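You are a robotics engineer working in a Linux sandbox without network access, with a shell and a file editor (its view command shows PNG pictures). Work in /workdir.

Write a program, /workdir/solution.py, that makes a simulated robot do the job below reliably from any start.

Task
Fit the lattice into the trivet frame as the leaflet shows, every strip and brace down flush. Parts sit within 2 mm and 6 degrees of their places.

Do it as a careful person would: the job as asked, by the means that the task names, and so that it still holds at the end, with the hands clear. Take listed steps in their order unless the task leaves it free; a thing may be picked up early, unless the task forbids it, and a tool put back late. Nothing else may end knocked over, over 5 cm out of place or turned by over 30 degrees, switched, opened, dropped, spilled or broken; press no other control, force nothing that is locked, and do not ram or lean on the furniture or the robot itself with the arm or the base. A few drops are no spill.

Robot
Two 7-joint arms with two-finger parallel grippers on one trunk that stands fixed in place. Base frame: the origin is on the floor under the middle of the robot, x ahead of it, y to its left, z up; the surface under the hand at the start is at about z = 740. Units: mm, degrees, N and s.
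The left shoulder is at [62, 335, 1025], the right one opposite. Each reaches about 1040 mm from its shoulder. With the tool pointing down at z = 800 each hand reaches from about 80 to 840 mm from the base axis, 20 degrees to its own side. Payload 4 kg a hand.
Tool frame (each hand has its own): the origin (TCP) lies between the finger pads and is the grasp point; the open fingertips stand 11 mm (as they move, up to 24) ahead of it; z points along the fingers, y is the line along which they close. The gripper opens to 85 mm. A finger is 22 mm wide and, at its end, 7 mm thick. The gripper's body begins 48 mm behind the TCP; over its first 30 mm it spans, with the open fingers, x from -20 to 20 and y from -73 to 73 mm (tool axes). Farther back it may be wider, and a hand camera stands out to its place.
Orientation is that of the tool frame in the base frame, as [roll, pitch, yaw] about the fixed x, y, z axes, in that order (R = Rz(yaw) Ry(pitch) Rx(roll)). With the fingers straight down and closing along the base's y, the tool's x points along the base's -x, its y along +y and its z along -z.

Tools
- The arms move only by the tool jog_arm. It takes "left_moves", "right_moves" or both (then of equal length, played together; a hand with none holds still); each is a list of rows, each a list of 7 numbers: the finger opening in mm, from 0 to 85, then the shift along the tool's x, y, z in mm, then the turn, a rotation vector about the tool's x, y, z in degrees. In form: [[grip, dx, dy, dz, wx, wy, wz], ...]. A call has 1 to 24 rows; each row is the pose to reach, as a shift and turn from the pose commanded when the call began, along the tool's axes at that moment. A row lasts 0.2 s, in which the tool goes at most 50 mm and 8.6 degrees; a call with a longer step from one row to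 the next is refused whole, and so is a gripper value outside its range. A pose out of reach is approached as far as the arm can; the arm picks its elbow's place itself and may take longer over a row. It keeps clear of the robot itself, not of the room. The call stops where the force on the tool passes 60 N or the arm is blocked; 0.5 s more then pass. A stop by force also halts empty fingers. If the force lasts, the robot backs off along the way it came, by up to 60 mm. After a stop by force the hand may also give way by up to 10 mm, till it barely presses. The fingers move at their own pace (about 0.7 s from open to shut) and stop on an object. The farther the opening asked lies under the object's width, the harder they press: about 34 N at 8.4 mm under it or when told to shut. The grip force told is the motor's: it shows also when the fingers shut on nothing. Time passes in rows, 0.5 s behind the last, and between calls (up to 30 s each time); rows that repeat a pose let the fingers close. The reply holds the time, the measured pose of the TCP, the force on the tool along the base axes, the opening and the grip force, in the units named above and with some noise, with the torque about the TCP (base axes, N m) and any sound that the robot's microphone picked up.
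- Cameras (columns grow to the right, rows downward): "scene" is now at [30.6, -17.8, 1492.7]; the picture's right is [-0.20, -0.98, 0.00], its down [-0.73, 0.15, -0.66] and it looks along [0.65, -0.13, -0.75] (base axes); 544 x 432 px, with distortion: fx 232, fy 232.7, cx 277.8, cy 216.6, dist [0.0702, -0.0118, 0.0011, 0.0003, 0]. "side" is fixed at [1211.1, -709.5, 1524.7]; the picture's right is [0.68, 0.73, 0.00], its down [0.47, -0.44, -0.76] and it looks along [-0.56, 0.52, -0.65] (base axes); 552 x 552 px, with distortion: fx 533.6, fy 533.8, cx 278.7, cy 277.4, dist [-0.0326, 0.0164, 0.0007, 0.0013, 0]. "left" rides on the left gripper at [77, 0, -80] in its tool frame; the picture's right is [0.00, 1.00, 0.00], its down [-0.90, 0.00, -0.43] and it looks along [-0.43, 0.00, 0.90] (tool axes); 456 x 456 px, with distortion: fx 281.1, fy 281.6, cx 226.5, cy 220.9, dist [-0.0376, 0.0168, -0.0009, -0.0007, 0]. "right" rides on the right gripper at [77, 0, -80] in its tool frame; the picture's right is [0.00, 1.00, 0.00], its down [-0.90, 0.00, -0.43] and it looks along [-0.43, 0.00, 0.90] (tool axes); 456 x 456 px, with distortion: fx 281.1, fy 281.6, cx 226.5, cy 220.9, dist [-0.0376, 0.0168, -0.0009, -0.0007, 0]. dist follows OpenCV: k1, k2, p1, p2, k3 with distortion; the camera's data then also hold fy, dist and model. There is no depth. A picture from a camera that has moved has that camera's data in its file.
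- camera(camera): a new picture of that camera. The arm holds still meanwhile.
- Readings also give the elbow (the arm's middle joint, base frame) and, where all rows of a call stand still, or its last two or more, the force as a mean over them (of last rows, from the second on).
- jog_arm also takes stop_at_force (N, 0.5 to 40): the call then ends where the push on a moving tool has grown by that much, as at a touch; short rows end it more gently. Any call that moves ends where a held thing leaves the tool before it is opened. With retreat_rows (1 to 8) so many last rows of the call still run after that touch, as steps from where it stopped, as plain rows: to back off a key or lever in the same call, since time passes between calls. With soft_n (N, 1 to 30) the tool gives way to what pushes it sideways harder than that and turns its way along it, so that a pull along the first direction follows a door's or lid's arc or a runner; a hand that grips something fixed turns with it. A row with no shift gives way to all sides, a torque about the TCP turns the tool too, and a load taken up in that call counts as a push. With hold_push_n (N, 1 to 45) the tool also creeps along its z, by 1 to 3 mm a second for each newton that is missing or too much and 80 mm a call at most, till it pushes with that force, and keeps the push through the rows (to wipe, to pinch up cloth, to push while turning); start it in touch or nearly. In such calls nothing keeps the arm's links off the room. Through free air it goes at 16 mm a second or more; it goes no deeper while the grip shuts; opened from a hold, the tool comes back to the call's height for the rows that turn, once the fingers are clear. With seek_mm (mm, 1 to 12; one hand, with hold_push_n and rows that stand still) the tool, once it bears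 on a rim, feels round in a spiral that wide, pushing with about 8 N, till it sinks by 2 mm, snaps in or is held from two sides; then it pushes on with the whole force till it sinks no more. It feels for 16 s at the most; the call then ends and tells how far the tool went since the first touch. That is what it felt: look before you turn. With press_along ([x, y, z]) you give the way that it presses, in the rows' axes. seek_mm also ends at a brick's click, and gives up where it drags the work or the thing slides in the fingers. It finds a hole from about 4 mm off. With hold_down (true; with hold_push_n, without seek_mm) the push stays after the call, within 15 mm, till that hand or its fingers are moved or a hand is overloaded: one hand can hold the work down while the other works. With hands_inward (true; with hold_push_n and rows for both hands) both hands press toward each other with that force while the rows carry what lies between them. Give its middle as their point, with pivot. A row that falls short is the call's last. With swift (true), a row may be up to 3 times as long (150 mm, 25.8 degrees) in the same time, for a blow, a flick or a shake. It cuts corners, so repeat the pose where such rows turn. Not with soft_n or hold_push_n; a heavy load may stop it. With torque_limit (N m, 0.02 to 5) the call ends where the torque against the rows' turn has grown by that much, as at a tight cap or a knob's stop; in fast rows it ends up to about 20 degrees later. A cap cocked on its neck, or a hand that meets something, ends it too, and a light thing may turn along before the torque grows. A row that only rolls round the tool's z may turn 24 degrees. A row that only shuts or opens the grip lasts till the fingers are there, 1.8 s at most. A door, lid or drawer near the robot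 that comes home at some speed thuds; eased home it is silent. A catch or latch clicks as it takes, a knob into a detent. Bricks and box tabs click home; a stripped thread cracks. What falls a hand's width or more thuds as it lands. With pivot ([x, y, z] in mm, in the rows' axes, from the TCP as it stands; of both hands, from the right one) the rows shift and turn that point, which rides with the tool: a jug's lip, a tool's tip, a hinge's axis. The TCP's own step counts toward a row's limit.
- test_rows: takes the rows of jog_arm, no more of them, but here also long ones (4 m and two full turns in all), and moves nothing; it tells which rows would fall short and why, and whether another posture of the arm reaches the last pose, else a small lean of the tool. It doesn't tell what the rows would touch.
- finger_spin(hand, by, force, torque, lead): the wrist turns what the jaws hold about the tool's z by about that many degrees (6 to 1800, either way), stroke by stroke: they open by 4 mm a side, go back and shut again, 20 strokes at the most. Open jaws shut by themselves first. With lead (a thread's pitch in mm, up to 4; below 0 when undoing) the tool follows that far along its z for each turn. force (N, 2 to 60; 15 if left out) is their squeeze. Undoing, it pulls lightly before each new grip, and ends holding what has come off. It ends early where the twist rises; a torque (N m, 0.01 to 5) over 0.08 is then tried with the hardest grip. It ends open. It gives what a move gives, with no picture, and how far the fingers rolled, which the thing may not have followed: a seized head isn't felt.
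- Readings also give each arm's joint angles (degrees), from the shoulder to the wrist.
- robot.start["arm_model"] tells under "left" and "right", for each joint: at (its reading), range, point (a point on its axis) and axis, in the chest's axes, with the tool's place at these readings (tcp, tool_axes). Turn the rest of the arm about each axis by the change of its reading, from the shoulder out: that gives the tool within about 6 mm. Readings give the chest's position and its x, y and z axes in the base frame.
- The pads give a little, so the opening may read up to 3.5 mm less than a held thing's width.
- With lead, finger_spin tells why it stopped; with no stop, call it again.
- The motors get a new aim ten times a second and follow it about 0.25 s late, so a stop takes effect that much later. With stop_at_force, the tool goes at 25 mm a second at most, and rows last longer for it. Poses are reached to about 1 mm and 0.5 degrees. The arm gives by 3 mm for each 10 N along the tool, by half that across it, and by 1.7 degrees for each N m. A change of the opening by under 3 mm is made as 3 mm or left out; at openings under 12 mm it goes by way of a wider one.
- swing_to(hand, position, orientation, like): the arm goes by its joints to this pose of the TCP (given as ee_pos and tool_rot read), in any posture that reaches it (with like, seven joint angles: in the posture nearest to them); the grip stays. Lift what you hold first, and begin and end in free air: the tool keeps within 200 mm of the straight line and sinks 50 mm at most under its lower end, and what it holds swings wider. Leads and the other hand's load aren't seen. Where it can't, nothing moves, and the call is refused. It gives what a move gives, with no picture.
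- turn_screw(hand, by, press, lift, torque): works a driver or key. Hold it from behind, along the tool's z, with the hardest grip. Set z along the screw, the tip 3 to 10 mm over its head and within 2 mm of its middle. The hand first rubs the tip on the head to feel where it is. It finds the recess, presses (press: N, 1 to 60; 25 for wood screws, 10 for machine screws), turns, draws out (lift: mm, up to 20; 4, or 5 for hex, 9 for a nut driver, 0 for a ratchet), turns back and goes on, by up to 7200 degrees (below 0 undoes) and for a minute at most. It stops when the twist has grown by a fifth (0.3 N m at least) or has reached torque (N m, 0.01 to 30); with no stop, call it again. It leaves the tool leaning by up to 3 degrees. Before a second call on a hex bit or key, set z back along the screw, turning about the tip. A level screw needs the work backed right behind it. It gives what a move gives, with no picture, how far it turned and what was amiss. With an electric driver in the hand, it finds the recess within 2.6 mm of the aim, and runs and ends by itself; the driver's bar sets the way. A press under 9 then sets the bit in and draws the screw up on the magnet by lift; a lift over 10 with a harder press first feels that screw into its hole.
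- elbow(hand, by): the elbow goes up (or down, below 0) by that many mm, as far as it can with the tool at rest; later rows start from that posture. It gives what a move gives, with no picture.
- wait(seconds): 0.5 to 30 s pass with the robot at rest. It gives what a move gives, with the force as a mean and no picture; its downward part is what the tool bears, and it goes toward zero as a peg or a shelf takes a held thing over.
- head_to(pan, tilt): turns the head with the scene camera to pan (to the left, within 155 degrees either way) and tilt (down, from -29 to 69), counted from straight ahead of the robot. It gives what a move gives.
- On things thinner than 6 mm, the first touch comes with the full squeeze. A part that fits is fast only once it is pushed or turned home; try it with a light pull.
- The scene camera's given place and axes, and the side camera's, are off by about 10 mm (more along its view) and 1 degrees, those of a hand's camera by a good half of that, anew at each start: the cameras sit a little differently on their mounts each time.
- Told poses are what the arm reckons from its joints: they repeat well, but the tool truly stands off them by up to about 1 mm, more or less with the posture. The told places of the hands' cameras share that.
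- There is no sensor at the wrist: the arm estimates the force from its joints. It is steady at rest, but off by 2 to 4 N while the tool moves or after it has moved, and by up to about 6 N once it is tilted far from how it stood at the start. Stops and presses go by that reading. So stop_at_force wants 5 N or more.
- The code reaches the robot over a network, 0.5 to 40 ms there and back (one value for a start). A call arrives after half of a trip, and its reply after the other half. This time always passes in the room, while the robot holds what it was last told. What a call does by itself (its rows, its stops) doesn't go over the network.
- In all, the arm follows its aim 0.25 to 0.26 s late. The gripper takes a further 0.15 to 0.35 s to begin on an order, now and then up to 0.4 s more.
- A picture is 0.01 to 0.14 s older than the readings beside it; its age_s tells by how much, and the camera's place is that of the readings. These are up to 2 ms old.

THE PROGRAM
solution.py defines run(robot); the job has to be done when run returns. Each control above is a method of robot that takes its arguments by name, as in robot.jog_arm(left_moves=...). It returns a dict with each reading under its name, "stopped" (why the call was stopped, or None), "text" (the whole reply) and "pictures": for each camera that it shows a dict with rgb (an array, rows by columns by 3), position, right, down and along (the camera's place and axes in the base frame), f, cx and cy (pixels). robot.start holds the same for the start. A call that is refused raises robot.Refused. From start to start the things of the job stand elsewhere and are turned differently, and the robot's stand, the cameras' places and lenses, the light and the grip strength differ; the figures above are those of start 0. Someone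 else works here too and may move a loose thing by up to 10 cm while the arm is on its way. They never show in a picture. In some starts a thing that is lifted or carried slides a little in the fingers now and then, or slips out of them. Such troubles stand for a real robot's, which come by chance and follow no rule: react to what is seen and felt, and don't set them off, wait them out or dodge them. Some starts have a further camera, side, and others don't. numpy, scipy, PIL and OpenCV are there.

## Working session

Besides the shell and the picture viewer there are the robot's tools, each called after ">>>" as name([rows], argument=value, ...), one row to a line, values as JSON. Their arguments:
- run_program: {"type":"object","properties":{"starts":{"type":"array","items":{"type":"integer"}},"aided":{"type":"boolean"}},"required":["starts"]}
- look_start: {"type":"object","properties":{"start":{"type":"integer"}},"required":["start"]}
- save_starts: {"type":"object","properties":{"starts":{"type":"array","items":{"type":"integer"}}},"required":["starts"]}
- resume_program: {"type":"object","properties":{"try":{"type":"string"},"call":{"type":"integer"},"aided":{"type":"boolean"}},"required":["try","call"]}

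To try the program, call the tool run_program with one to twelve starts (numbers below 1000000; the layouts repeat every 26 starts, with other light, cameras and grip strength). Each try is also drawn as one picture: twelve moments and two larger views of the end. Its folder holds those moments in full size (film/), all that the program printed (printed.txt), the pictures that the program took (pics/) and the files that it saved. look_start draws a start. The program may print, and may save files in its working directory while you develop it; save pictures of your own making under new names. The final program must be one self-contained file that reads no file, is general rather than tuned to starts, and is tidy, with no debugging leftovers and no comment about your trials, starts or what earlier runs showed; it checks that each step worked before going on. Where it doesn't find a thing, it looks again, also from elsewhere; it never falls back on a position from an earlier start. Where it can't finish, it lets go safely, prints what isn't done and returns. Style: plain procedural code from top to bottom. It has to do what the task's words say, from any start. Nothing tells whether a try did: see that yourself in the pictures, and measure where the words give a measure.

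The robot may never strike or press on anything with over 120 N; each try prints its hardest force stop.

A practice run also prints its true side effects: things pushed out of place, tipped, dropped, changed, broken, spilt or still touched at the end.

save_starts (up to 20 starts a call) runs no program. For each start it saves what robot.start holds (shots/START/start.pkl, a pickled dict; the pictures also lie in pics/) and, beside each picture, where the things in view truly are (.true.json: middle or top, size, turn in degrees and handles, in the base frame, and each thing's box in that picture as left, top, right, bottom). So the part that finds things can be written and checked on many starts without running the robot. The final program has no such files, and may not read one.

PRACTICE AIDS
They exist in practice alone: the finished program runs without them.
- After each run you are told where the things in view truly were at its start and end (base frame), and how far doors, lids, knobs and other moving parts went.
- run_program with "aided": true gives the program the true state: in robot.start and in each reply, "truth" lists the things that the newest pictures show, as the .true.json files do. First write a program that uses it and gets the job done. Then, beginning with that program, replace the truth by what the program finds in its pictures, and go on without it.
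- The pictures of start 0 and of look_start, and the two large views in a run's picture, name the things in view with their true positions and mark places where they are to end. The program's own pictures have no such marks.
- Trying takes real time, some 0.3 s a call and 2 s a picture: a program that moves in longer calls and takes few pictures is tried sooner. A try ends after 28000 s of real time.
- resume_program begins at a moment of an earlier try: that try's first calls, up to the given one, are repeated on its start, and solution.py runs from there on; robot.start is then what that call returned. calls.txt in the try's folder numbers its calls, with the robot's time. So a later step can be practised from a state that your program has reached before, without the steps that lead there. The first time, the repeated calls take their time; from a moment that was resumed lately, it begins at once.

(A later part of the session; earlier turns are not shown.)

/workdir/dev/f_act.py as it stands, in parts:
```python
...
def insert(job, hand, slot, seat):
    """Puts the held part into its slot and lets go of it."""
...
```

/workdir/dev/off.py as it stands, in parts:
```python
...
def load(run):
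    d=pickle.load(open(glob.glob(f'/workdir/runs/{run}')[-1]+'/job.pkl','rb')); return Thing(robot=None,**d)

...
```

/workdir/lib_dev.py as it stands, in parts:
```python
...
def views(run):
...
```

```bash
cd /workdir && export OMP_NUM_THREADS=1 && python3 - <<'E'
import glob,pickle,numpy as np,sys
sys.path.insert(0,'.')
import types
out={}
for run in sorted(glob.glob('runs/02[126]_*')):
    J={h:[] for h in ('left','right')}
    f=open(run+'/views.pkl','rb')
    while True:
        try: p=pickle.load(f)
        except EOFError: break
        for h in J: J[h].append(p['state'][h+'_joint angles'])
    print(run[5:],*[f"{h[0]} {np.min(J[h],0)[[0,1,2,4,5]].round().astype(int).tolist()} {np.max(J[h],0)[[0,1,2,4,5]].round().astype(int).tolist()}" for h in J])
E
```

```text
021_start11 l [-34, 25, -39, -51, 22] [51, 75, 42, 67, 103] r [-51, 16, -64, -38, 30] [40, 81, 19, 71, 103]
021_start14 l [-50, 21, -59, -42, 24] [69, 69, 31, 66, 100] r [-54, 21, -76, -22, 2] [91, 75, 54, 96, 93]
021_start17 l [-56, 16, -65, -80, 3] [56, 89, 45, 72, 99] r [-53, 21, -56, -90, 20] [49, 80, 37, 55, 100]
021_start18 l [-60, 24, -72, -80, 23] [40, 92, 25, 66, 98] r [-50, 22, -59, -68, 13] [52, 84, 30, 63, 101]
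021_start25 l [-56, 21, -80, -44, 29] [35, 93, 12, 63, 96] r [-81, 16, -104, -33, 25] [35, 106, -2, 104, 101]
021_start6 l [-65, 21, -68, -34, 25] [38, 80, 16, 64, 100] r [-55, 21, -60, -14, 30] [43, 78, 14, 72, 100]
021_start7 l [-65, 18, -76, -33, 12] [39, 94, 18, 74, 104] r [-29, 16, -35, -59, 19] [57, 77, 53, 30, 103]
021_start9 l [-65, 27, -76, -15, 30] [52, 80, 3, 72, 104] r [-46, 18, -50, -36, 25] [44, 72, 26, 60, 91]
022_start10 l [-48, 30, -37, -83, 18] [55, 74, 41, 63, 102] r [-42, 19, -52, -87, 28] [40, 70, 41, 52, 100]
022_start12 l [-41, 22, -34, -82, 26] [55, 69, 39, 48, 94] r [-41, 19, -51, -98, 22] [47, 79, 36, 44, 102]
022_start14 l [-48, 21, -42, -64, 24] [80, 79, 36, 57, 100] r [-44, 21, -57, -61, 10] [88, 69, 40, 96, 98]
022_start15 l [-49, 17, -36, -72, 4] [51, 76, 42, 52, 104] r [-48, 19, -41, -90, 32] [58, 81, 36, 57, 103]
022_start2 l [-39, 21, -28, -71, 20] [56, 75, 38, 46, 100] r [-47, 19, -53, -57, 19] [51, 74, 41, 50, 100]
022_start20 l [-41, 21, -36, -57, 22] [57, 72, 42, 48, 98] r [-47, 19, -37, -49, 31] [54, 72, 40, 52, 98]
022_start24 l [-76, 19, -37, -58, 22] [51, 72, 34, 57, 99] r [-55, 26, -59, -90, 21] [55, 75, 52, 87, 98]
022_start25 l [-51, 19, -39, -65, 29] [53, 74, 30, 41, 96] r [-51, 23, -52, -92, 23] [48, 74, 32, 48, 98]
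026_start13 l [-46, 30, -39, -47, 32] [54, 73, 36, 46, 99] r [-46, 22, -46, -46, 21] [54, 78, 38, 59, 92]
026_start16 l [-43, 22, -34, -80, 16] [54, 79, 46, 48, 96] r [-42, 19, -53, -75, 29] [54, 75, 38, 53, 98]
026_start19 l [-38, 21, -34, -61, 1] [64, 73, 40, 42, 105] r [-39, 16, -36, -68, 23] [48, 68, 43, 38, 104]
026_start22 l [-31, 28, -32, -76, 27] [59, 73, 44, 35, 105] r [-39, 20, -31, -65, 22] [54, 74, 52, 89, 105]
026_start23 l [-49, 30, -36, -58, 29] [48, 74, 32, 46, 98] r [-45, 22, -60, -73, 16] [52, 75, 30, 48, 97]
026_start76 l [-47, 30, -37, -67, 24] [49, 72, 39, 54, 98] r [-46, 21, -44, -58, 24] [53, 74, 39, 85, 98]
026_start77 l [-42, 21, -35, -85, 28] [50, 80, 32, 40, 93] r [-45, 25, -59, -84, 24] [82, 75, 38, 42, 97]
026_start8 l [152, -50, 116, 19, 46] [175, -32, 144, 36, 95] r [-41, 16, -41, -13, 69] [23, 38, 29, 22, 92]
```

```bash
cd /workdir && ls dev && wc -l dev/[a-h]_*.py && cat dev/mk.sh dev/res.sh dev/ed.py dev/dbg.py
```

```text
a_geo.py
b_arm.py
c_vis.py
c_vis2.py
d_scan.py
dbg.py
dims.py
e_plan.py
ed.py
f_act.py
g0.py
g_run.py
m1.py
mk.sh
mock.py
off.py
picks.py
res.sh
sumry.py
t1.py
t10.py
t11.py
t12.py
t13.py
t14.py
t15.py
t16.py
t17.py
t18.py
t19.py
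t2.py
t20.py
t21.py
t22.py
t23.py
t24.py
t25.py
t26.py
t27.py
t28.py
t29.py
t3.py
t30.py
t31.py
t4.py
t5.py
t6.py
t7.py
t8.py
t9.py
undef.py
x1.py
x2.py
x21.py
x3.py
x4.py
x5.py
x6.py
xr.py
   273 dev/a_geo.py
   297 dev/b_arm.py
   317 dev/c_vis.py
   226 dev/c_vis2.py
   191 dev/d_scan.py
   317 dev/e_plan.py
   446 dev/f_act.py
   170 dev/g_run.py
  2237 total
#!/bin/bash
cd /workdir/dev; cat [a-h]_*.py dbg.py "$@" > ../solution.py; python3 -m py_compile ../solution.py
#!/bin/bash
# usage: res.sh RUN CALL  -> solution.py that resumes from the saved job
cd /workdir
python3 - "$1" "$2" <<'P'
import sys,base64,zlib
run,call=sys.argv[1],int(sys.argv[2])
b=base64.b64encode(zlib.compress(open(f'/workdir/runs/{run}/job{call}.pkl','rb').read())).decode()
open('/workdir/dev/xr.py','w').write(f'''
import base64,zlib
def new_job(robot):
    job = Thing(robot=Counting(robot), **pickle.loads(zlib.decompress(base64.b64decode("{b}")))); _CALLS[0] = {call}
    fresh = dict(clutter=np.zeros((0,3)), misses=[], reviews=0, flush=False)
    for k, v in fresh.items():
        if not hasattr(job, k): setattr(job, k, v)
    return job
''')
P
bash dev/mk.sh xr.py $3
def sub(p,a,b,new):
    p='/workdir/dev/'+p; s=open(p).read(); assert s.count(a)==1,(a,s.count(a)); i=s.index(a); j=s.index(b,i+1) if b else len(s)
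    open(p,'w').write(s[:i]+new+s[j:])
def rep(p,old,new):
    p='/workdir/dev/'+p; s=open(p).read(); assert s.count(old)==1,(old,s.count(old)); open(p,'w').write(s.replace(old,new))
A,B,V,W,S,P,F,G='a_geo.py b_arm.py c_vis.py c_vis2.py d_scan.py e_plan.py f_act.py g_run.py'.split()


import pickle, time, os
np.set_printoptions(suppress=True, linewidth=220, precision=2, legacy='1.25')
_LOG = open('log.txt', 'w')
_N = [0]; _CALLS = [0]; _JOB = [None]
def log(*a):
    print(*a, file=_LOG, flush=True)
def keep(p):
    with open('views.pkl', 'ab') as f:
        pickle.dump(dict(p, rgb=cv2.imencode('.png', p['rgb'])[1]), f)
    _N[0] += 1
    return _N[0] - 1
_look = look
def look(job, hand):
    v = _look(job, hand)
    p = dict(v.picture); p['hand'] = hand; p['tag'] = __import__('sys')._getframe(1).f_code.co_name + '<' + __import__('sys')._getframe(2).f_code.co_name; p['state'] = {k: x for k, x in job.read.items() if k not in ('arm_model', 'text')}
    v.n = keep(p)
    return v
class Counting:
    def __init__(s, r): s.r = r; s.Refused = r.Refused; s.start = r.start
    def __getattr__(s, n):
        def call(**k):
            _CALLS[0] += 1
            return getattr(s.r, n)(**k)
        return call
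_new_job = new_job
def new_job(robot):
    return _new_job(Counting(robot))
def checkpoint(job):
    for p in job.loose: p.views = [] if p.checked else p.views
    pickle.dump({k: v for k, v in vars(job).items() if k != 'robot'}, open(f'job{_CALLS[0]}.pkl', 'wb'))
    log('-- call', _CALLS[0], 't', job.read['clock'], 'cpu', round(time.process_time()), 'MB', __import__('resource').getrusage(0).ru_maxrss // 1024)
def restore(robot, run, call):
    job = Thing(robot=Counting(robot), **pickle.load(open(f'/workdir/runs/{run}/job{call}.pkl', 'rb'))); _CALLS[0] = call
    job.misses = getattr(job, "misses", [])
    return job
def brief(job, h):
    r = job.read
    return f"F={r[h+'_contact_force']} w={r[h+'_grip_width']} ff={r[h+'_finger_force']}"
```

```bash
cd /workdir && cat dev/a_geo.py dev/b_arm.py
```

```text
"""Fit the lattice into the trivet frame: three bearers, three cross strips, eight braces.

Units are mm, degrees and N. Poses are 4 x 4 matrices in the base frame. A part's own axes are
x along its length, y across its thickness and z up as it sits in the frame. The frame's own x
runs along the bearers, and its origin lies on the bench under its middle.
"""
from types import SimpleNamespace as Thing

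import cv2
import numpy as np
from numpy.linalg import inv, norm
from scipy.optimize import least_squares
from scipy.spatial.transform import Rotation

HANDS = ("left", "right")
OTHER = {"left": "right", "right": "left"}
SIDE = {"left": 1, "right": -1}
UP = np.array([0.0, 0.0, 1.0])
BENCH = 740.0
RIM = 28.0
PITCH = 46.0
NOTCH = 6.4
EASED = 0.15
HALF = {"bearer": np.array([93.5, 3.0, 9.0]),
        "cross": np.array([93.5, 3.0, 9.0]),
        "brace": np.array([28.0, 2.5, 9.0])}


# ---------------------------------------------------------------- poses and boxes

def pose(shift=(0, 0, 0), turn=(0, 0, 0)):
    """Pose, or array of poses, from a shift and a rotation vector."""
    shift, turn = np.broadcast_arrays(np.asarray(shift, float), np.asarray(turn, float))
    T = np.zeros(shift.shape[:-1] + (4, 4))
    R = Rotation.from_rotvec(np.radians(turn).reshape(-1, 3)).as_matrix()
    T[..., :3, :3] = R.reshape(T.shape[:-2] + (3, 3))
    T[..., :3, 3] = shift
    T[..., 3, 3] = 1
    return T


def axes_pose(x, y, z, origin):
    x, y, z, origin = np.broadcast_arrays(x, y, z, origin)
    T = np.zeros(x.shape[:-1] + (4, 4))
    T[..., :3, :] = np.stack([x, y, z, origin], -1)
    T[..., 3, 3] = 1
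    return T


def offset(A, B):
    """Shift and rotation vector that lead from A to B, in A's axes."""
    D = inv(A) @ B
    turn = Rotation.from_matrix(D[..., :3, :3].reshape(-1, 3, 3)).as_rotvec(degrees=True)
    return np.concatenate([D[..., :3, 3], turn.reshape(D.shape[:-2] + (3,))], -1)


def nudged(T, step):
    return T @ pose(step[..., :3], step[..., 3:])


def raised(T, height):
    return pose(np.multiply.outer(height, UP)) @ T


def apply(T, points):
    return np.asarray(points, float) @ T[:3, :3].T + T[:3, 3]


def unit(v):
    return v / np.maximum(norm(v, axis=-1, keepdims=True), 1e-9)


def dot(a, b):
    return (a * b).sum(-1)


def grid(*values):
    """All combinations of the given values, one per row."""
    return np.stack(np.meshgrid(*values, indexing="ij"), -1).reshape(-1, len(values)).astype(float)


def boxes(*spans):
    """Boxes from (x0, x1, y0, y1, z0, z1). Each is five rows: three axes, middle, half sizes."""
    spans = np.array(spans, float).reshape(-1, 3, 2)
    B = np.zeros((len(spans), 5, 3))
    B[:, :3] = np.eye(3)
    B[:, 3] = spans.mean(2)
    B[:, 4] = np.abs(spans[..., 1] - spans[..., 0]) / 2
    return B


def placed(T, B):
    """The boxes B carried by a pose, or by each of an array of poses."""
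    out = np.empty(T.shape[:-2] + B.shape)
    out[..., :4, :] = B[:, :4] @ np.swapaxes(T[..., None, :3, :3], -1, -2)
    out[..., 3, :] += T[..., None, :3, 3]
    out[..., 4, :] = B[:, 4]
    return out


def grown(B, margin):
    B = B.copy()
    B[..., 4, :] += margin
    return B


def clearance(A, B, enough=8.0):
    """Gap, up to `enough`, between the boxes B and each of the sets of boxes A; below 0 they overlap."""
    out = np.full(len(A), enough)
    for first in range(0, len(A) if len(B) else 0, 200):
        some = A[first:first + 200]
        apart = some[:, :, None, 3] - B[:, 3]
        outside = np.maximum(np.abs(np.einsum("knmj,mij->knmi", apart, B[:, :3])) - B[:, 4], 0)
        k, n, m = np.nonzero(norm(outside, axis=-1) < norm(some[:, :, 4], axis=-1)[..., None] + enough)
        a, b = some[k, n], B[m]
        skew = np.cross(a[:, :3, None], b[:, None, :3]).reshape(-1, 9, 3)
        axes = np.concatenate([a[:, :3], b[:, :3], skew], 1)
        gaps = np.abs(axes @ apart[k, n, m][..., None])
        for box in (a, b):
            gaps -= np.abs(axes @ box[:, :3].transpose(0, 2, 1)) @ box[:, 4, :, None]
        length = norm(axes, axis=-1)
        gaps = np.where(length > 1e-3, gaps[..., 0] / np.maximum(length, 1e-3), -np.inf)
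        np.minimum.at(out, first + k, gaps.max(1, initial=-np.inf))
    return out


def hidden(eye, points, B):
    """Which points lie behind or in one of the boxes, seen from `eye`."""
    out = np.zeros(len(points), bool)
    if len(points) == 0 or len(B) == 0:
        return out
    rays = (points - eye).astype(np.float32)
    middle = unit(rays.mean(0))
    spread = np.arccos(np.clip((unit(rays) @ middle).min(), -1, 1))
    away = norm(B[:, 3] - eye, axis=1)
    size = np.arcsin(np.minimum(norm(B[:, 4], axis=1) / away, 1))
    size[size > 1.57] = np.pi
    for box in B[np.arccos(np.clip(unit(B[:, 3] - eye) @ middle, -1, 1)) < spread + size]:
        start = (box[:3] @ (eye - box[3])).astype(np.float32)[:, None]
        speed = box[:3].astype(np.float32) @ rays.T + np.float32(1e-6)
        half = np.copysign(box[4].astype(np.float32)[:, None], speed)
        enter, leave = ((-half - start) / speed).max(0), ((half - start) / speed).min(0)
        out |= (enter < leave) & (enter < 1) & (leave > 0)
    return out


# ---------------------------------------------------------------- shapes of the things

def edge_samples(a, b, normals, widths, spacing):
    """Rows of point, direction, the two faces' normals and their widths, along the edge a-b."""
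    length = norm(b - a)
    count = max(1, int(length / spacing))
    inset = min(1.0, length / 4)
    along = inset + (length - 2 * inset) * (np.arange(count) + 0.5) / count
    rest = np.concatenate([unit(b - a), *normals, widths])
    return np.hstack([a + along[:, None] * unit(b - a), np.tile(rest, (count, 1))])


def prism_edges(outline, axis, low, high, spacing, top_only=False):
    """Edge samples of an anticlockwise outline that is drawn out from low to high along an axis."""
    basis = np.roll(np.eye(3), -axis - 1, 0)
    corners = np.array(outline, float) @ basis[:2]
    along = basis[2]
    sides = np.roll(corners, -1, 0) - corners
    normals, lengths = unit(np.cross(sides, along)), norm(sides, axis=1)
    rows = []
    for i, corner in enumerate(corners):
        for level, sign in ((high, 1),) if top_only else ((high, 1), (low, -1)):
            a = corner + level * along
            widths = (high - low, 6.0 if axis == 2 else 18.0)
            short = spacing / 2 if lengths[i] < 20 else spacing
            rows.append(edge_samples(a, a + sides[i], (normals[i], sign * along), widths, short))
        if not top_only and np.cross(sides[i - 1], sides[i]) @ along > 0:
            rows.append(edge_samples(corner + low * along, corner + high * along,
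                                     (normals[i - 1], normals[i]), (lengths[i - 1], lengths[i]), spacing / 2))
    return np.vstack(rows)


def notched(start, end, level, depth):
    """Corners of a side that runs from start to end and has the three notches."""
    way = np.sign(end - start)
    corners = [(start, level)]
    for middle in way * PITCH * np.array([-1, 0, 1]):
        a, b = middle - way * NOTCH / 2, middle + way * NOTCH / 2
        corners += [(a, level), (a, level + depth), (b, level + depth), (b, level)]
    return corners + [(end, level)]


def between_notches(half):
    cuts = [-half] + [k * PITCH + s * NOTCH / 2 for k in (-1, 0, 1) for s in (-1, 1)] + [half]
    return list(zip(cuts[::2], cuts[1::2]))


def rectangle(x, y):
    return [(x, -y), (x, y), (-x, y), (-x, -y)]


# The leaflet's origin is the middle of its lower edge and it faces along x; its sheet leans back.
LEAFLET_FACE = pose(turn=(0, 62, 0)) @ pose(turn=(0, 0, 90))


def board_shape(half, rail, along, across, high):
    """A board with pairs of rails, `rail` long, at the given places."""
    rails = [(x, y + side * 6.0) for x in (-along, along) for y in across for side in (-1, 1)]
    outlines = [np.add(rectangle(rail / 2, 2.2), middle) for middle in rails]
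    return {"half": half,
            "edges": np.vstack([prism_edges(rectangle(*half), 2, 0, 11, 4.0, True)]
                               + [prism_edges(outline, 2, 11, high, 12.0, True) for outline in outlines]),
            "solid": boxes((-half[0], half[0], -half[1], half[1], 0, 11),
                           *[(x - rail / 2, x + rail / 2, y - 2.2, y + 2.2, 11, high) for x, y in rails])}


def build_shapes():
    end, thick, high = HALF["bearer"]
    shoulder = 88.5
    bearer = [(-end, -high), (end, -high)] + notched(end, -end, high, -high - 0.25)
    cross = notched(-shoulder, shoulder, -high, high + 0.25) + [
        (shoulder, 0.4), (end, 0.4), (end, high), (-end, high), (-end, 0.4), (-shoulder, 0.4)]
    tip, web, _ = HALF["brace"]
    brace = [(tip, 0), (tip - web, web), (web - tip, web), (-tip, 0), (web - tip, -web), (tip - web, -web)]
    wall = notched(89, -89, -89, -5)[:-1]
    opening = [corner for q in range(4) for corner in apply(pose(turn=(0, 0, -90 * q)), np.c_[wall, np.zeros(len(wall))])[:, :2]]
    side = boxes((94, 103, -103, 103, 0, RIM), *[(89, 94, a, b, 0, RIM) for a, b in between_notches(94)])
    point = web / np.sqrt(2)
    points = placed(pose([(tip - web, 0, 0), (web - tip, 0, 0)], (0, 0, 45)), boxes((-point, point, -point, point, -high, high)))
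    return {
        "bearer": {"edges": prism_edges([(z, x) for x, z in bearer[::-1]], 1, -thick, thick, 3.0),
                   "solid": boxes((-end, end, -thick, thick, -high, 0),
                                  *[(a, b, -thick, thick, -high, high) for a, b in between_notches(end)])},
        "cross": {"edges": prism_edges([(z, x) for x, z in cross[::-1]], 1, -thick, thick, 3.0),
                  "solid": boxes((-end, end, -thick, thick, 0, high),
                                 *[(a, b, -thick, thick, -high, high) for a, b in between_notches(shoulder)])},
        "brace": {"edges": prism_edges(brace, 2, -high, high, 2.0),
                  "solid": np.vstack([boxes((web - tip, tip - web, -web, web, -high, high)), points[:, 0]])},
        "frame": {"edges": np.vstack([prism_edges(rectangle(103, 103), 2, 0, RIM, 3.0, True),
                                      prism_edges(opening, 2, 10, RIM, 3.0, True)]),
                  "solid": np.vstack([boxes((-103, 103, -103, 103, 0, 10)),
                                      *placed(pose(turn=np.outer(range(4), 90 * UP)), side)])},
        "strip board": board_shape((115, 135), 22, 67.5, 44 * np.arange(-2.5, 3), 17),
        "brace board": board_shape((100, 105), 40, 48, 50 * np.arange(-1.5, 2), 16),
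        "leaflet": {"solid": np.vstack([placed(LEAFLET_FACE, boxes((-210, 210, 0, 297, -5, 0))),
                                        placed(LEAFLET_FACE, boxes((-130, 130, 0, 150, -90, 0))),
                                        boxes((-195, -60, -210, 210, 0, 180))])},
    }


SHAPES = build_shapes()


def build_slots():
    """The parts' places in the frame, with the leaflet's step for each."""
    lines = PITCH * np.array([0, -1, 1])
    slots = [Thing(kind="bearer", step=2, pose=pose((0, y, 19))) for y in lines]
    slots += [Thing(kind="cross", step=3, pose=pose((x, 0, 19), (0, 0, 90))) for x in lines]
    for step, sx in ((4, -1), (5, 1)):
        slots += [Thing(kind="brace", step=step, pose=pose((sx * x, sy * y, 19), (0, 0, -45 * sx * sy)))
                  for sy in (-1, 1) for x, y in ((69, 23), (23, 69))]
    for slot in slots:
        slot.filled, slot.failures = False, 0
    return slots


def work_shape(job):
    """The frame with the parts that sit in it, as one shape."""
    edges, solid = [SHAPES["frame"]["edges"]], [SHAPES["frame"]["solid"]]
    for slot in job.slots:
        if slot.filled:
            E = SHAPES[slot.kind]["edges"]
            E = E[apply(slot.pose, E[:, :3])[:, 2] > RIM - 0.1][::2]
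            turned = (E[:, 3:12].reshape(-1, 3) @ slot.pose[:3, :3].T).reshape(-1, 9)
            edges.append(np.c_[apply(slot.pose, E[:, :3]), turned, E[:, 12:]])
            solid.append(placed(slot.pose, SHAPES[slot.kind]["solid"]))
    return {"edges": np.vstack(edges), "solid": np.vstack(solid)}


# ---------------------------------------------------------------- the hands and arms

UPPER_ARM, FOREARM, WRIST = 420.8, 314.4, 309.5
LONGEST = 724.0
SWIVEL = np.radians(20.0)


def fingertip(opening):
    """How far the fingertips stand ahead of the TCP."""
    return np.sqrt(57.5 ** 2 - (opening / 2 - 5.6) ** 2) - 33.1


def finger_boxes(opening):
    h, tip = opening / 2, fingertip(opening)
    spans = [(-22, 22, -h - 33, h + 33, -98, -56)]
    for s in (-1, 1):
        spans += [(-11, 11, s * h, s * (h + 7.5), tip - 38, tip),
                  (-14, 14, s * (h + 1), s * (h + 15), tip - 52, tip - 17),
                  (-20, 20, s * (h + 1), s * (h + 33), tip - 72, tip - 42)]
    return boxes(*spans)


def hand_boxes(opening):
    body = boxes((-22, 22, -48, 48, -98, -48), (-46, 46, -46, 46, -WRIST - 40, -88),
                 (40, 85, -48, 48, -205, -160), (40, 108, -25, 25, -125, -81))
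    return np.vstack([finger_boxes(opening), body])


def tool_pose(job, hand):
    turn = Rotation.from_euler("xyz", job.read[hand + "_tool_rot"], degrees=True)
    return pose(job.read[hand + "_ee_pos"], turn.as_rotvec(degrees=True))


def arm_points(job, hand, T):
    """Shoulder, elbow and wrist for tool poses T, with the elbow up and swung out a little."""
    shoulder = job.shoulder[hand]
    wrist = T[..., :3, 3] - WRIST * T[..., :3, 2]
    span = np.minimum(norm(wrist - shoulder, axis=-1, keepdims=True), UPPER_ARM + FOREARM - 0.5)
    along = unit(wrist - shoulder)
    left = unit(np.cross(UP, along))
    bend = np.cos(SWIVEL) * np.cross(along, left) + SIDE[hand] * np.sin(SWIVEL) * left
    foot = (UPPER_ARM ** 2 - FOREARM ** 2 + span ** 2) / (2 * span)
    return shoulder, shoulder + foot * along + np.sqrt(np.maximum(UPPER_ARM ** 2 - foot ** 2, 0)) * bend, wrist


def posture(job, hand, T):
    """Shoulder-to-wrist distance and the three wrist angles that tool poses T ask for."""
    shoulder, elbow, wrist = arm_points(job, hand, T)
    forearm, z = unit(wrist - elbow), T[..., :3, 2]
    elbow_axis = unit(np.cross(elbow - shoulder, forearm))
    wrist_axis = unit(np.cross(forearm, z))
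    roll = np.arctan2(dot(np.cross(elbow_axis, wrist_axis), forearm), dot(elbow_axis, wrist_axis))
    bend = np.arccos(np.clip(dot(forearm, z), -1, 1))
    twist = np.arctan2(dot(wrist_axis, -T[..., :3, 0]), dot(wrist_axis, -T[..., :3, 1]))
    return norm(wrist - shoulder, axis=-1), np.degrees(roll), np.degrees(bend), np.degrees(twist)


def room_in_joints(job, hand, T, most_twist=152.0):
    """How far the arm stays from its limits and its stretched postures; below 0 T is not to be used."""
    span, roll, bend, twist = posture(job, hand, T)
    return np.min([LONGEST - span, (span - 330) / 3, 110 - np.abs(roll), bend - 20, 108 - bend, most_twist - np.abs(twist)], 0)


def link_boxes(job, hand, T):
    """Boxes round the forearm and the upper arm."""
    shoulder, elbow, wrist = arm_points(job, hand, T)
    links = []
    for end, length in ((wrist, FOREARM + 40), (shoulder, UPPER_ARM - 80)):
        z = unit(end - elbow)
        y = unit(np.cross(UP, z))
        links.append(placed(axes_pose(np.cross(y, z), y, z, elbow), boxes((-50, 50, -50, 50, -50, length))))
    return np.concatenate(links, -3)


def arm_boxes(job, hand, T, opening):
    """Boxes round the hand, the arm and what the hand holds, for an array of tool poses."""
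    carried = hand_boxes(opening)
    if job.held[hand]:
        carried = np.vstack([carried, part_box(job.held[hand])])
    return np.concatenate([placed(T, carried), link_boxes(job, hand, T)], -3)


def part_box(part):
    return placed(part.pose, boxes(np.outer(HALF[part.kind], (-1, 1))))


def fixed_things(job):
    """Boxes of the boards, the frame and what sits in it."""
    B = [boxes()] + [placed(board.pose, SHAPES[board.kind]["solid"]) for board in job.boards]
    if job.frame is not None:
        B.append(placed(job.frame, work_shape(job)["solid"]))
    return np.vstack(B)


def flat_things(job):
    """Boxes of the bench and of the boards without their rails."""
    plates = [placed(board.pose, SHAPES[board.kind]["solid"][:1]) for board in job.boards]
    return np.vstack([boxes((-500, 1500, -1500, 1500, 0, job.bench))] + plates)


def loose_things(job, but=None):
    return np.vstack([boxes()] + [part_box(part) for part in job.loose if part is not but])


def leaflet_boxes(job, margin=0.0):
    return boxes() if job.leaflet is None else grown(placed(job.leaflet, SHAPES["leaflet"]["solid"]), margin)


def surroundings(job, but=None):
    """Boxes of all that the hands must not touch, leaving out the part `but`."""
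    return np.vstack([flat_things(job)[:1], leaflet_boxes(job, 12), fixed_things(job), loose_things(job, but)])


def arm_now(job, hand):
    return arm_boxes(job, hand, tool_pose(job, hand), job.read[hand + "_grip_width"])


# ---------------------------------------------------------------- moving

class Trouble(Exception):
    """A step did not work out; the text says which."""


def take_readings(job, reply):
    job.read.update({name: value for name, value in reply.items() if name != "pictures"})


def jog(job, hand, poses, **options):
    """Leads the tool through the poses, one row each. Returns why it was stopped, if it was."""
    poses = list(poses)
    while poses:
        some, poses = poses[:24], poses[24:]
        rows = [[float(job.opening[hand])] + row for row in offset(job.aim[hand], np.array(some)).tolist()]
        try:
            reply = job.robot.jog_arm(**{hand + "_moves": rows}, **options)
        except job.robot.Refused as refusal:
            raise Trouble(f"the {hand} arm refused a move: {refusal}")
        take_readings(job, reply)
        stopped = reply["stopped"]
        job.aim[hand] = tool_pose(job, hand) if stopped else some[-1]
        for holder in HANDS:
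            empty = job.read[holder + "_grip_width"] < job.opening[holder] + 1.3
            if job.held[holder] and (empty or holder == hand and "left the tool" in (stopped or "")):
                job.held[holder], job.last_seen = None, job.aim[holder][:3, 3]
                raise Trouble(f"a part slipped out of the {holder} hand")
        if stopped:
            log("STOP", stopped)
            return stopped
    return None


def correct_aim(job, hand):
    """Draws the reckoned aim toward the readings; for a tool that is free and at rest."""
    miss = offset(job.aim[hand], tool_pose(job, hand))
    far = norm(miss[:3]) > 2 or norm(miss[3:]) > 0.8
    job.aim[hand] = nudged(job.aim[hand], miss * (1.0 if far else 0.3))


def line(A, B, step=30.0, turn=6.0):
    """Poses from just after A to B, at most `step` and `turn` apart."""
    way = offset(A, B)
    count = int(max(norm(way[:3]) / step, norm(way[3:]) / turn)) + 1
    return list(nudged(A, np.outer(np.arange(1, count + 1) / count, way)))


def slide(job, hand, goal, step=30.0, **options):
    """Straight move to `goal` that ends at rest."""
    return jog(job, hand, line(job.aim[hand], goal, step) + [goal], **options)


def set_opening(job, hand, opening):
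    job.opening[hand] = opening
    jog(job, hand, [job.aim[hand]] * 2)
    return job.read[hand + "_grip_width"]


def from_stance(stance):
    """Tool poses from rows of x, y, z, lean (a level rotation vector) and heading."""
    none = np.zeros(stance.shape[:-1] + (1,))
    lean = pose(stance[..., :3], np.concatenate([stance[..., 3:5], none], -1))
    return lean @ pose(turn=np.concatenate([none, none, stance[..., 5:]], -1)) @ pose(turn=(180, 0, 0))


def to_stance(T):
    lean = unit(np.cross(-UP, T[:3, 2])) * np.degrees(np.arccos(np.clip(-T[2, 2], -1, 1)))
    x = pose(turn=-lean)[:3, :3] @ T[:3, 0]
    return np.r_[T[:3, 3], lean[:2], np.degrees(np.arctan2(x[1], x[0]))]


def route(stances):
    """Tool poses, a row's length apart, along straight legs between stances."""
    legs = []
    for a, b in zip(stances, stances[1:]):
        count = int(max(norm(b[:3] - a[:3]) / 32, norm(b[3:] - a[3:]) / 7)) + 1
        legs.append(a + np.outer(np.arange(1, count + 1) / count, b - a))
    return from_stance(np.vstack(legs))


def plan_route(job, hand, goal):
    """The shortest found way to `goal` that keeps within the joints' ranges and clear of everything."""
    start = job.aim[hand]
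    ends = np.array([start, goal])
    opening = max(job.opening[hand], job.read[hand + "_grip_width"])
    things = np.vstack([surroundings(job), grown(arm_now(job, OTHER[hand]), 12)])
    least_gap = min(10.0, clearance(arm_boxes(job, hand, ends, opening), things, 12.0).min() - 1)
    least_room = min(0.0, room_in_joints(job, hand, ends, 360).min()) - 4
    wound = SIDE[hand] * job.read[hand + "_joint angles"][6]
    a, b = to_stance(start), to_stance(goal)
    headings = b[5] + 360 * np.array([-1, 0, 1])
    choices = []
    for heading in headings[np.abs(headings - a[5]) < 380]:
        end = np.r_[b[:5], heading]
        choices.append([a, end])
        for trial in range(150):
            detour = np.r_[job.random.normal(0, (70, 70, 60)), 0, 0, 0] * (0.3 + trial / 100) + (0, 0, 30, 0, 0, 0)
            shares = ((0.5,), (0.15, 0.85), (0.0, 1.0))[trial % 3]
            vias = [a + share * (end - a) + detour for share in shares]
            for via in vias:
                via[3:5] *= job.random.choice((1.0, 0.5, 0.0))
            choices.append([a, *vias, end])
    choices.sort(key=lambda stances: norm(np.diff(stances, axis=0) * (1, 1, 1, 3, 3, 2), axis=1).sum())
    for stances in choices:
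        poses = route(stances)
        twist = np.unwrap(np.r_[wound, posture(job, hand, poses)[3]], period=360)
        if abs(twist[-1]) > 175 or np.abs(twist).max() > max(165, abs(twist[1]) + 3):
            continue
        if room_in_joints(job, hand, poses, 360).min() < least_room:
            continue
        if clearance(arm_boxes(job, hand, poses, opening), things, 12.0).min() >= least_gap:
            return poses
    return None


def lift_elbow(job, hand):
    """Raises the elbow where it has sagged, so that the upper arm stays clear of the leaflet."""
    sag = arm_points(job, hand, tool_pose(job, hand))[1][2] - job.read[hand + "_elbow"][2]
    if sag > 14:
        before = tool_pose(job, hand), job.read[hand + "_elbow"][2], job.read["clock"]; log("  elbow", hand, round(sag))
        try:
            take_readings(job, job.robot.elbow(hand=hand, by=float(sag)))
        except job.robot.Refused as refusal:
            print(f"The {hand} elbow stays as it is: {refusal}")
        log("    rose", round(job.read[hand + "_elbow"][2] - before[1]), offset(before[0], tool_pose(job, hand)), round(job.read["clock"] - before[2], 1), job.read["stopped"])


def follow(job, hand, poses):
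    """Goes along a route through free air; near the leaflet in short stretches, minding the elbow."""
    near = clearance(link_boxes(job, hand, poses), leaflet_boxes(job), 150.0).min() < 150
    for stretch in np.array_split(poses, (len(poses) - 1) // (6 if near else 23) + 1):
        stopped = jog(job, hand, list(stretch) + [stretch[-1]])
        miss = offset(stretch[-1], tool_pose(job, hand))
        if stopped or norm(miss[:3]) > 6 or norm(miss[3:]) > 3:
            job.aim[hand] = tool_pose(job, hand)
            raise Trouble(f"the {hand} hand did not arrive: {stopped}")
        lift_elbow(job, hand)
    correct_aim(job, hand)


def effort(job, hand, T):
    """A rough measure, in mm, of the way from where the hand is to each of the poses T."""
    here = tool_pose(job, hand)
    twist = posture(job, hand, T)[3] - SIDE[hand] * job.read[hand + "_joint angles"][6]
    return norm(T[..., :3, 3] - here[:3, 3], axis=-1) + 200 * norm(T[..., :3, 2] - here[:3, 2], axis=-1) + 2 * np.abs(twist)


def park(job, hand):
    """Takes a hand out to its own side, where it is in nobody's way."""
    if SIDE[hand] * job.read[hand + "_ee_pos"][1] > 510 and job.read[hand + "_ee_pos"][2] > 940:
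        return
    T = from_stance(grid([520], [SIDE[hand] * 540], [960], [0], [0], np.arange(-180, 180, 20)))
    T = T[room_in_joints(job, hand, T, 110) > 0]
    for goal in T[np.argsort(effort(job, hand, T))[:6:2]]:
        poses = plan_route(job, hand, goal)
        if poses is not None:
            return follow(job, hand, poses)
    raise Trouble(f"no clear way to the side for the {hand} hand")


def make_room(job, hand, poses):
    """Parks the other hand if it is near where `hand` is to work."""
    if clearance(arm_boxes(job, hand, np.array(poses), job.opening[hand]), arm_now(job, OTHER[hand]), 40.0).min() < 35:
        park(job, OTHER[hand])


def travel(job, hand, goal):
    poses = plan_route(job, hand, goal)
    if poses is None and not job.held[OTHER[hand]]:
        park(job, OTHER[hand])
        poses = plan_route(job, hand, goal)
    if poses is None:
        park(job, hand)
        poses = plan_route(job, hand, goal)
    if poses is None:
        raise Trouble(f"no clear way for the {hand} hand")
    follow(job, hand, poses)
```

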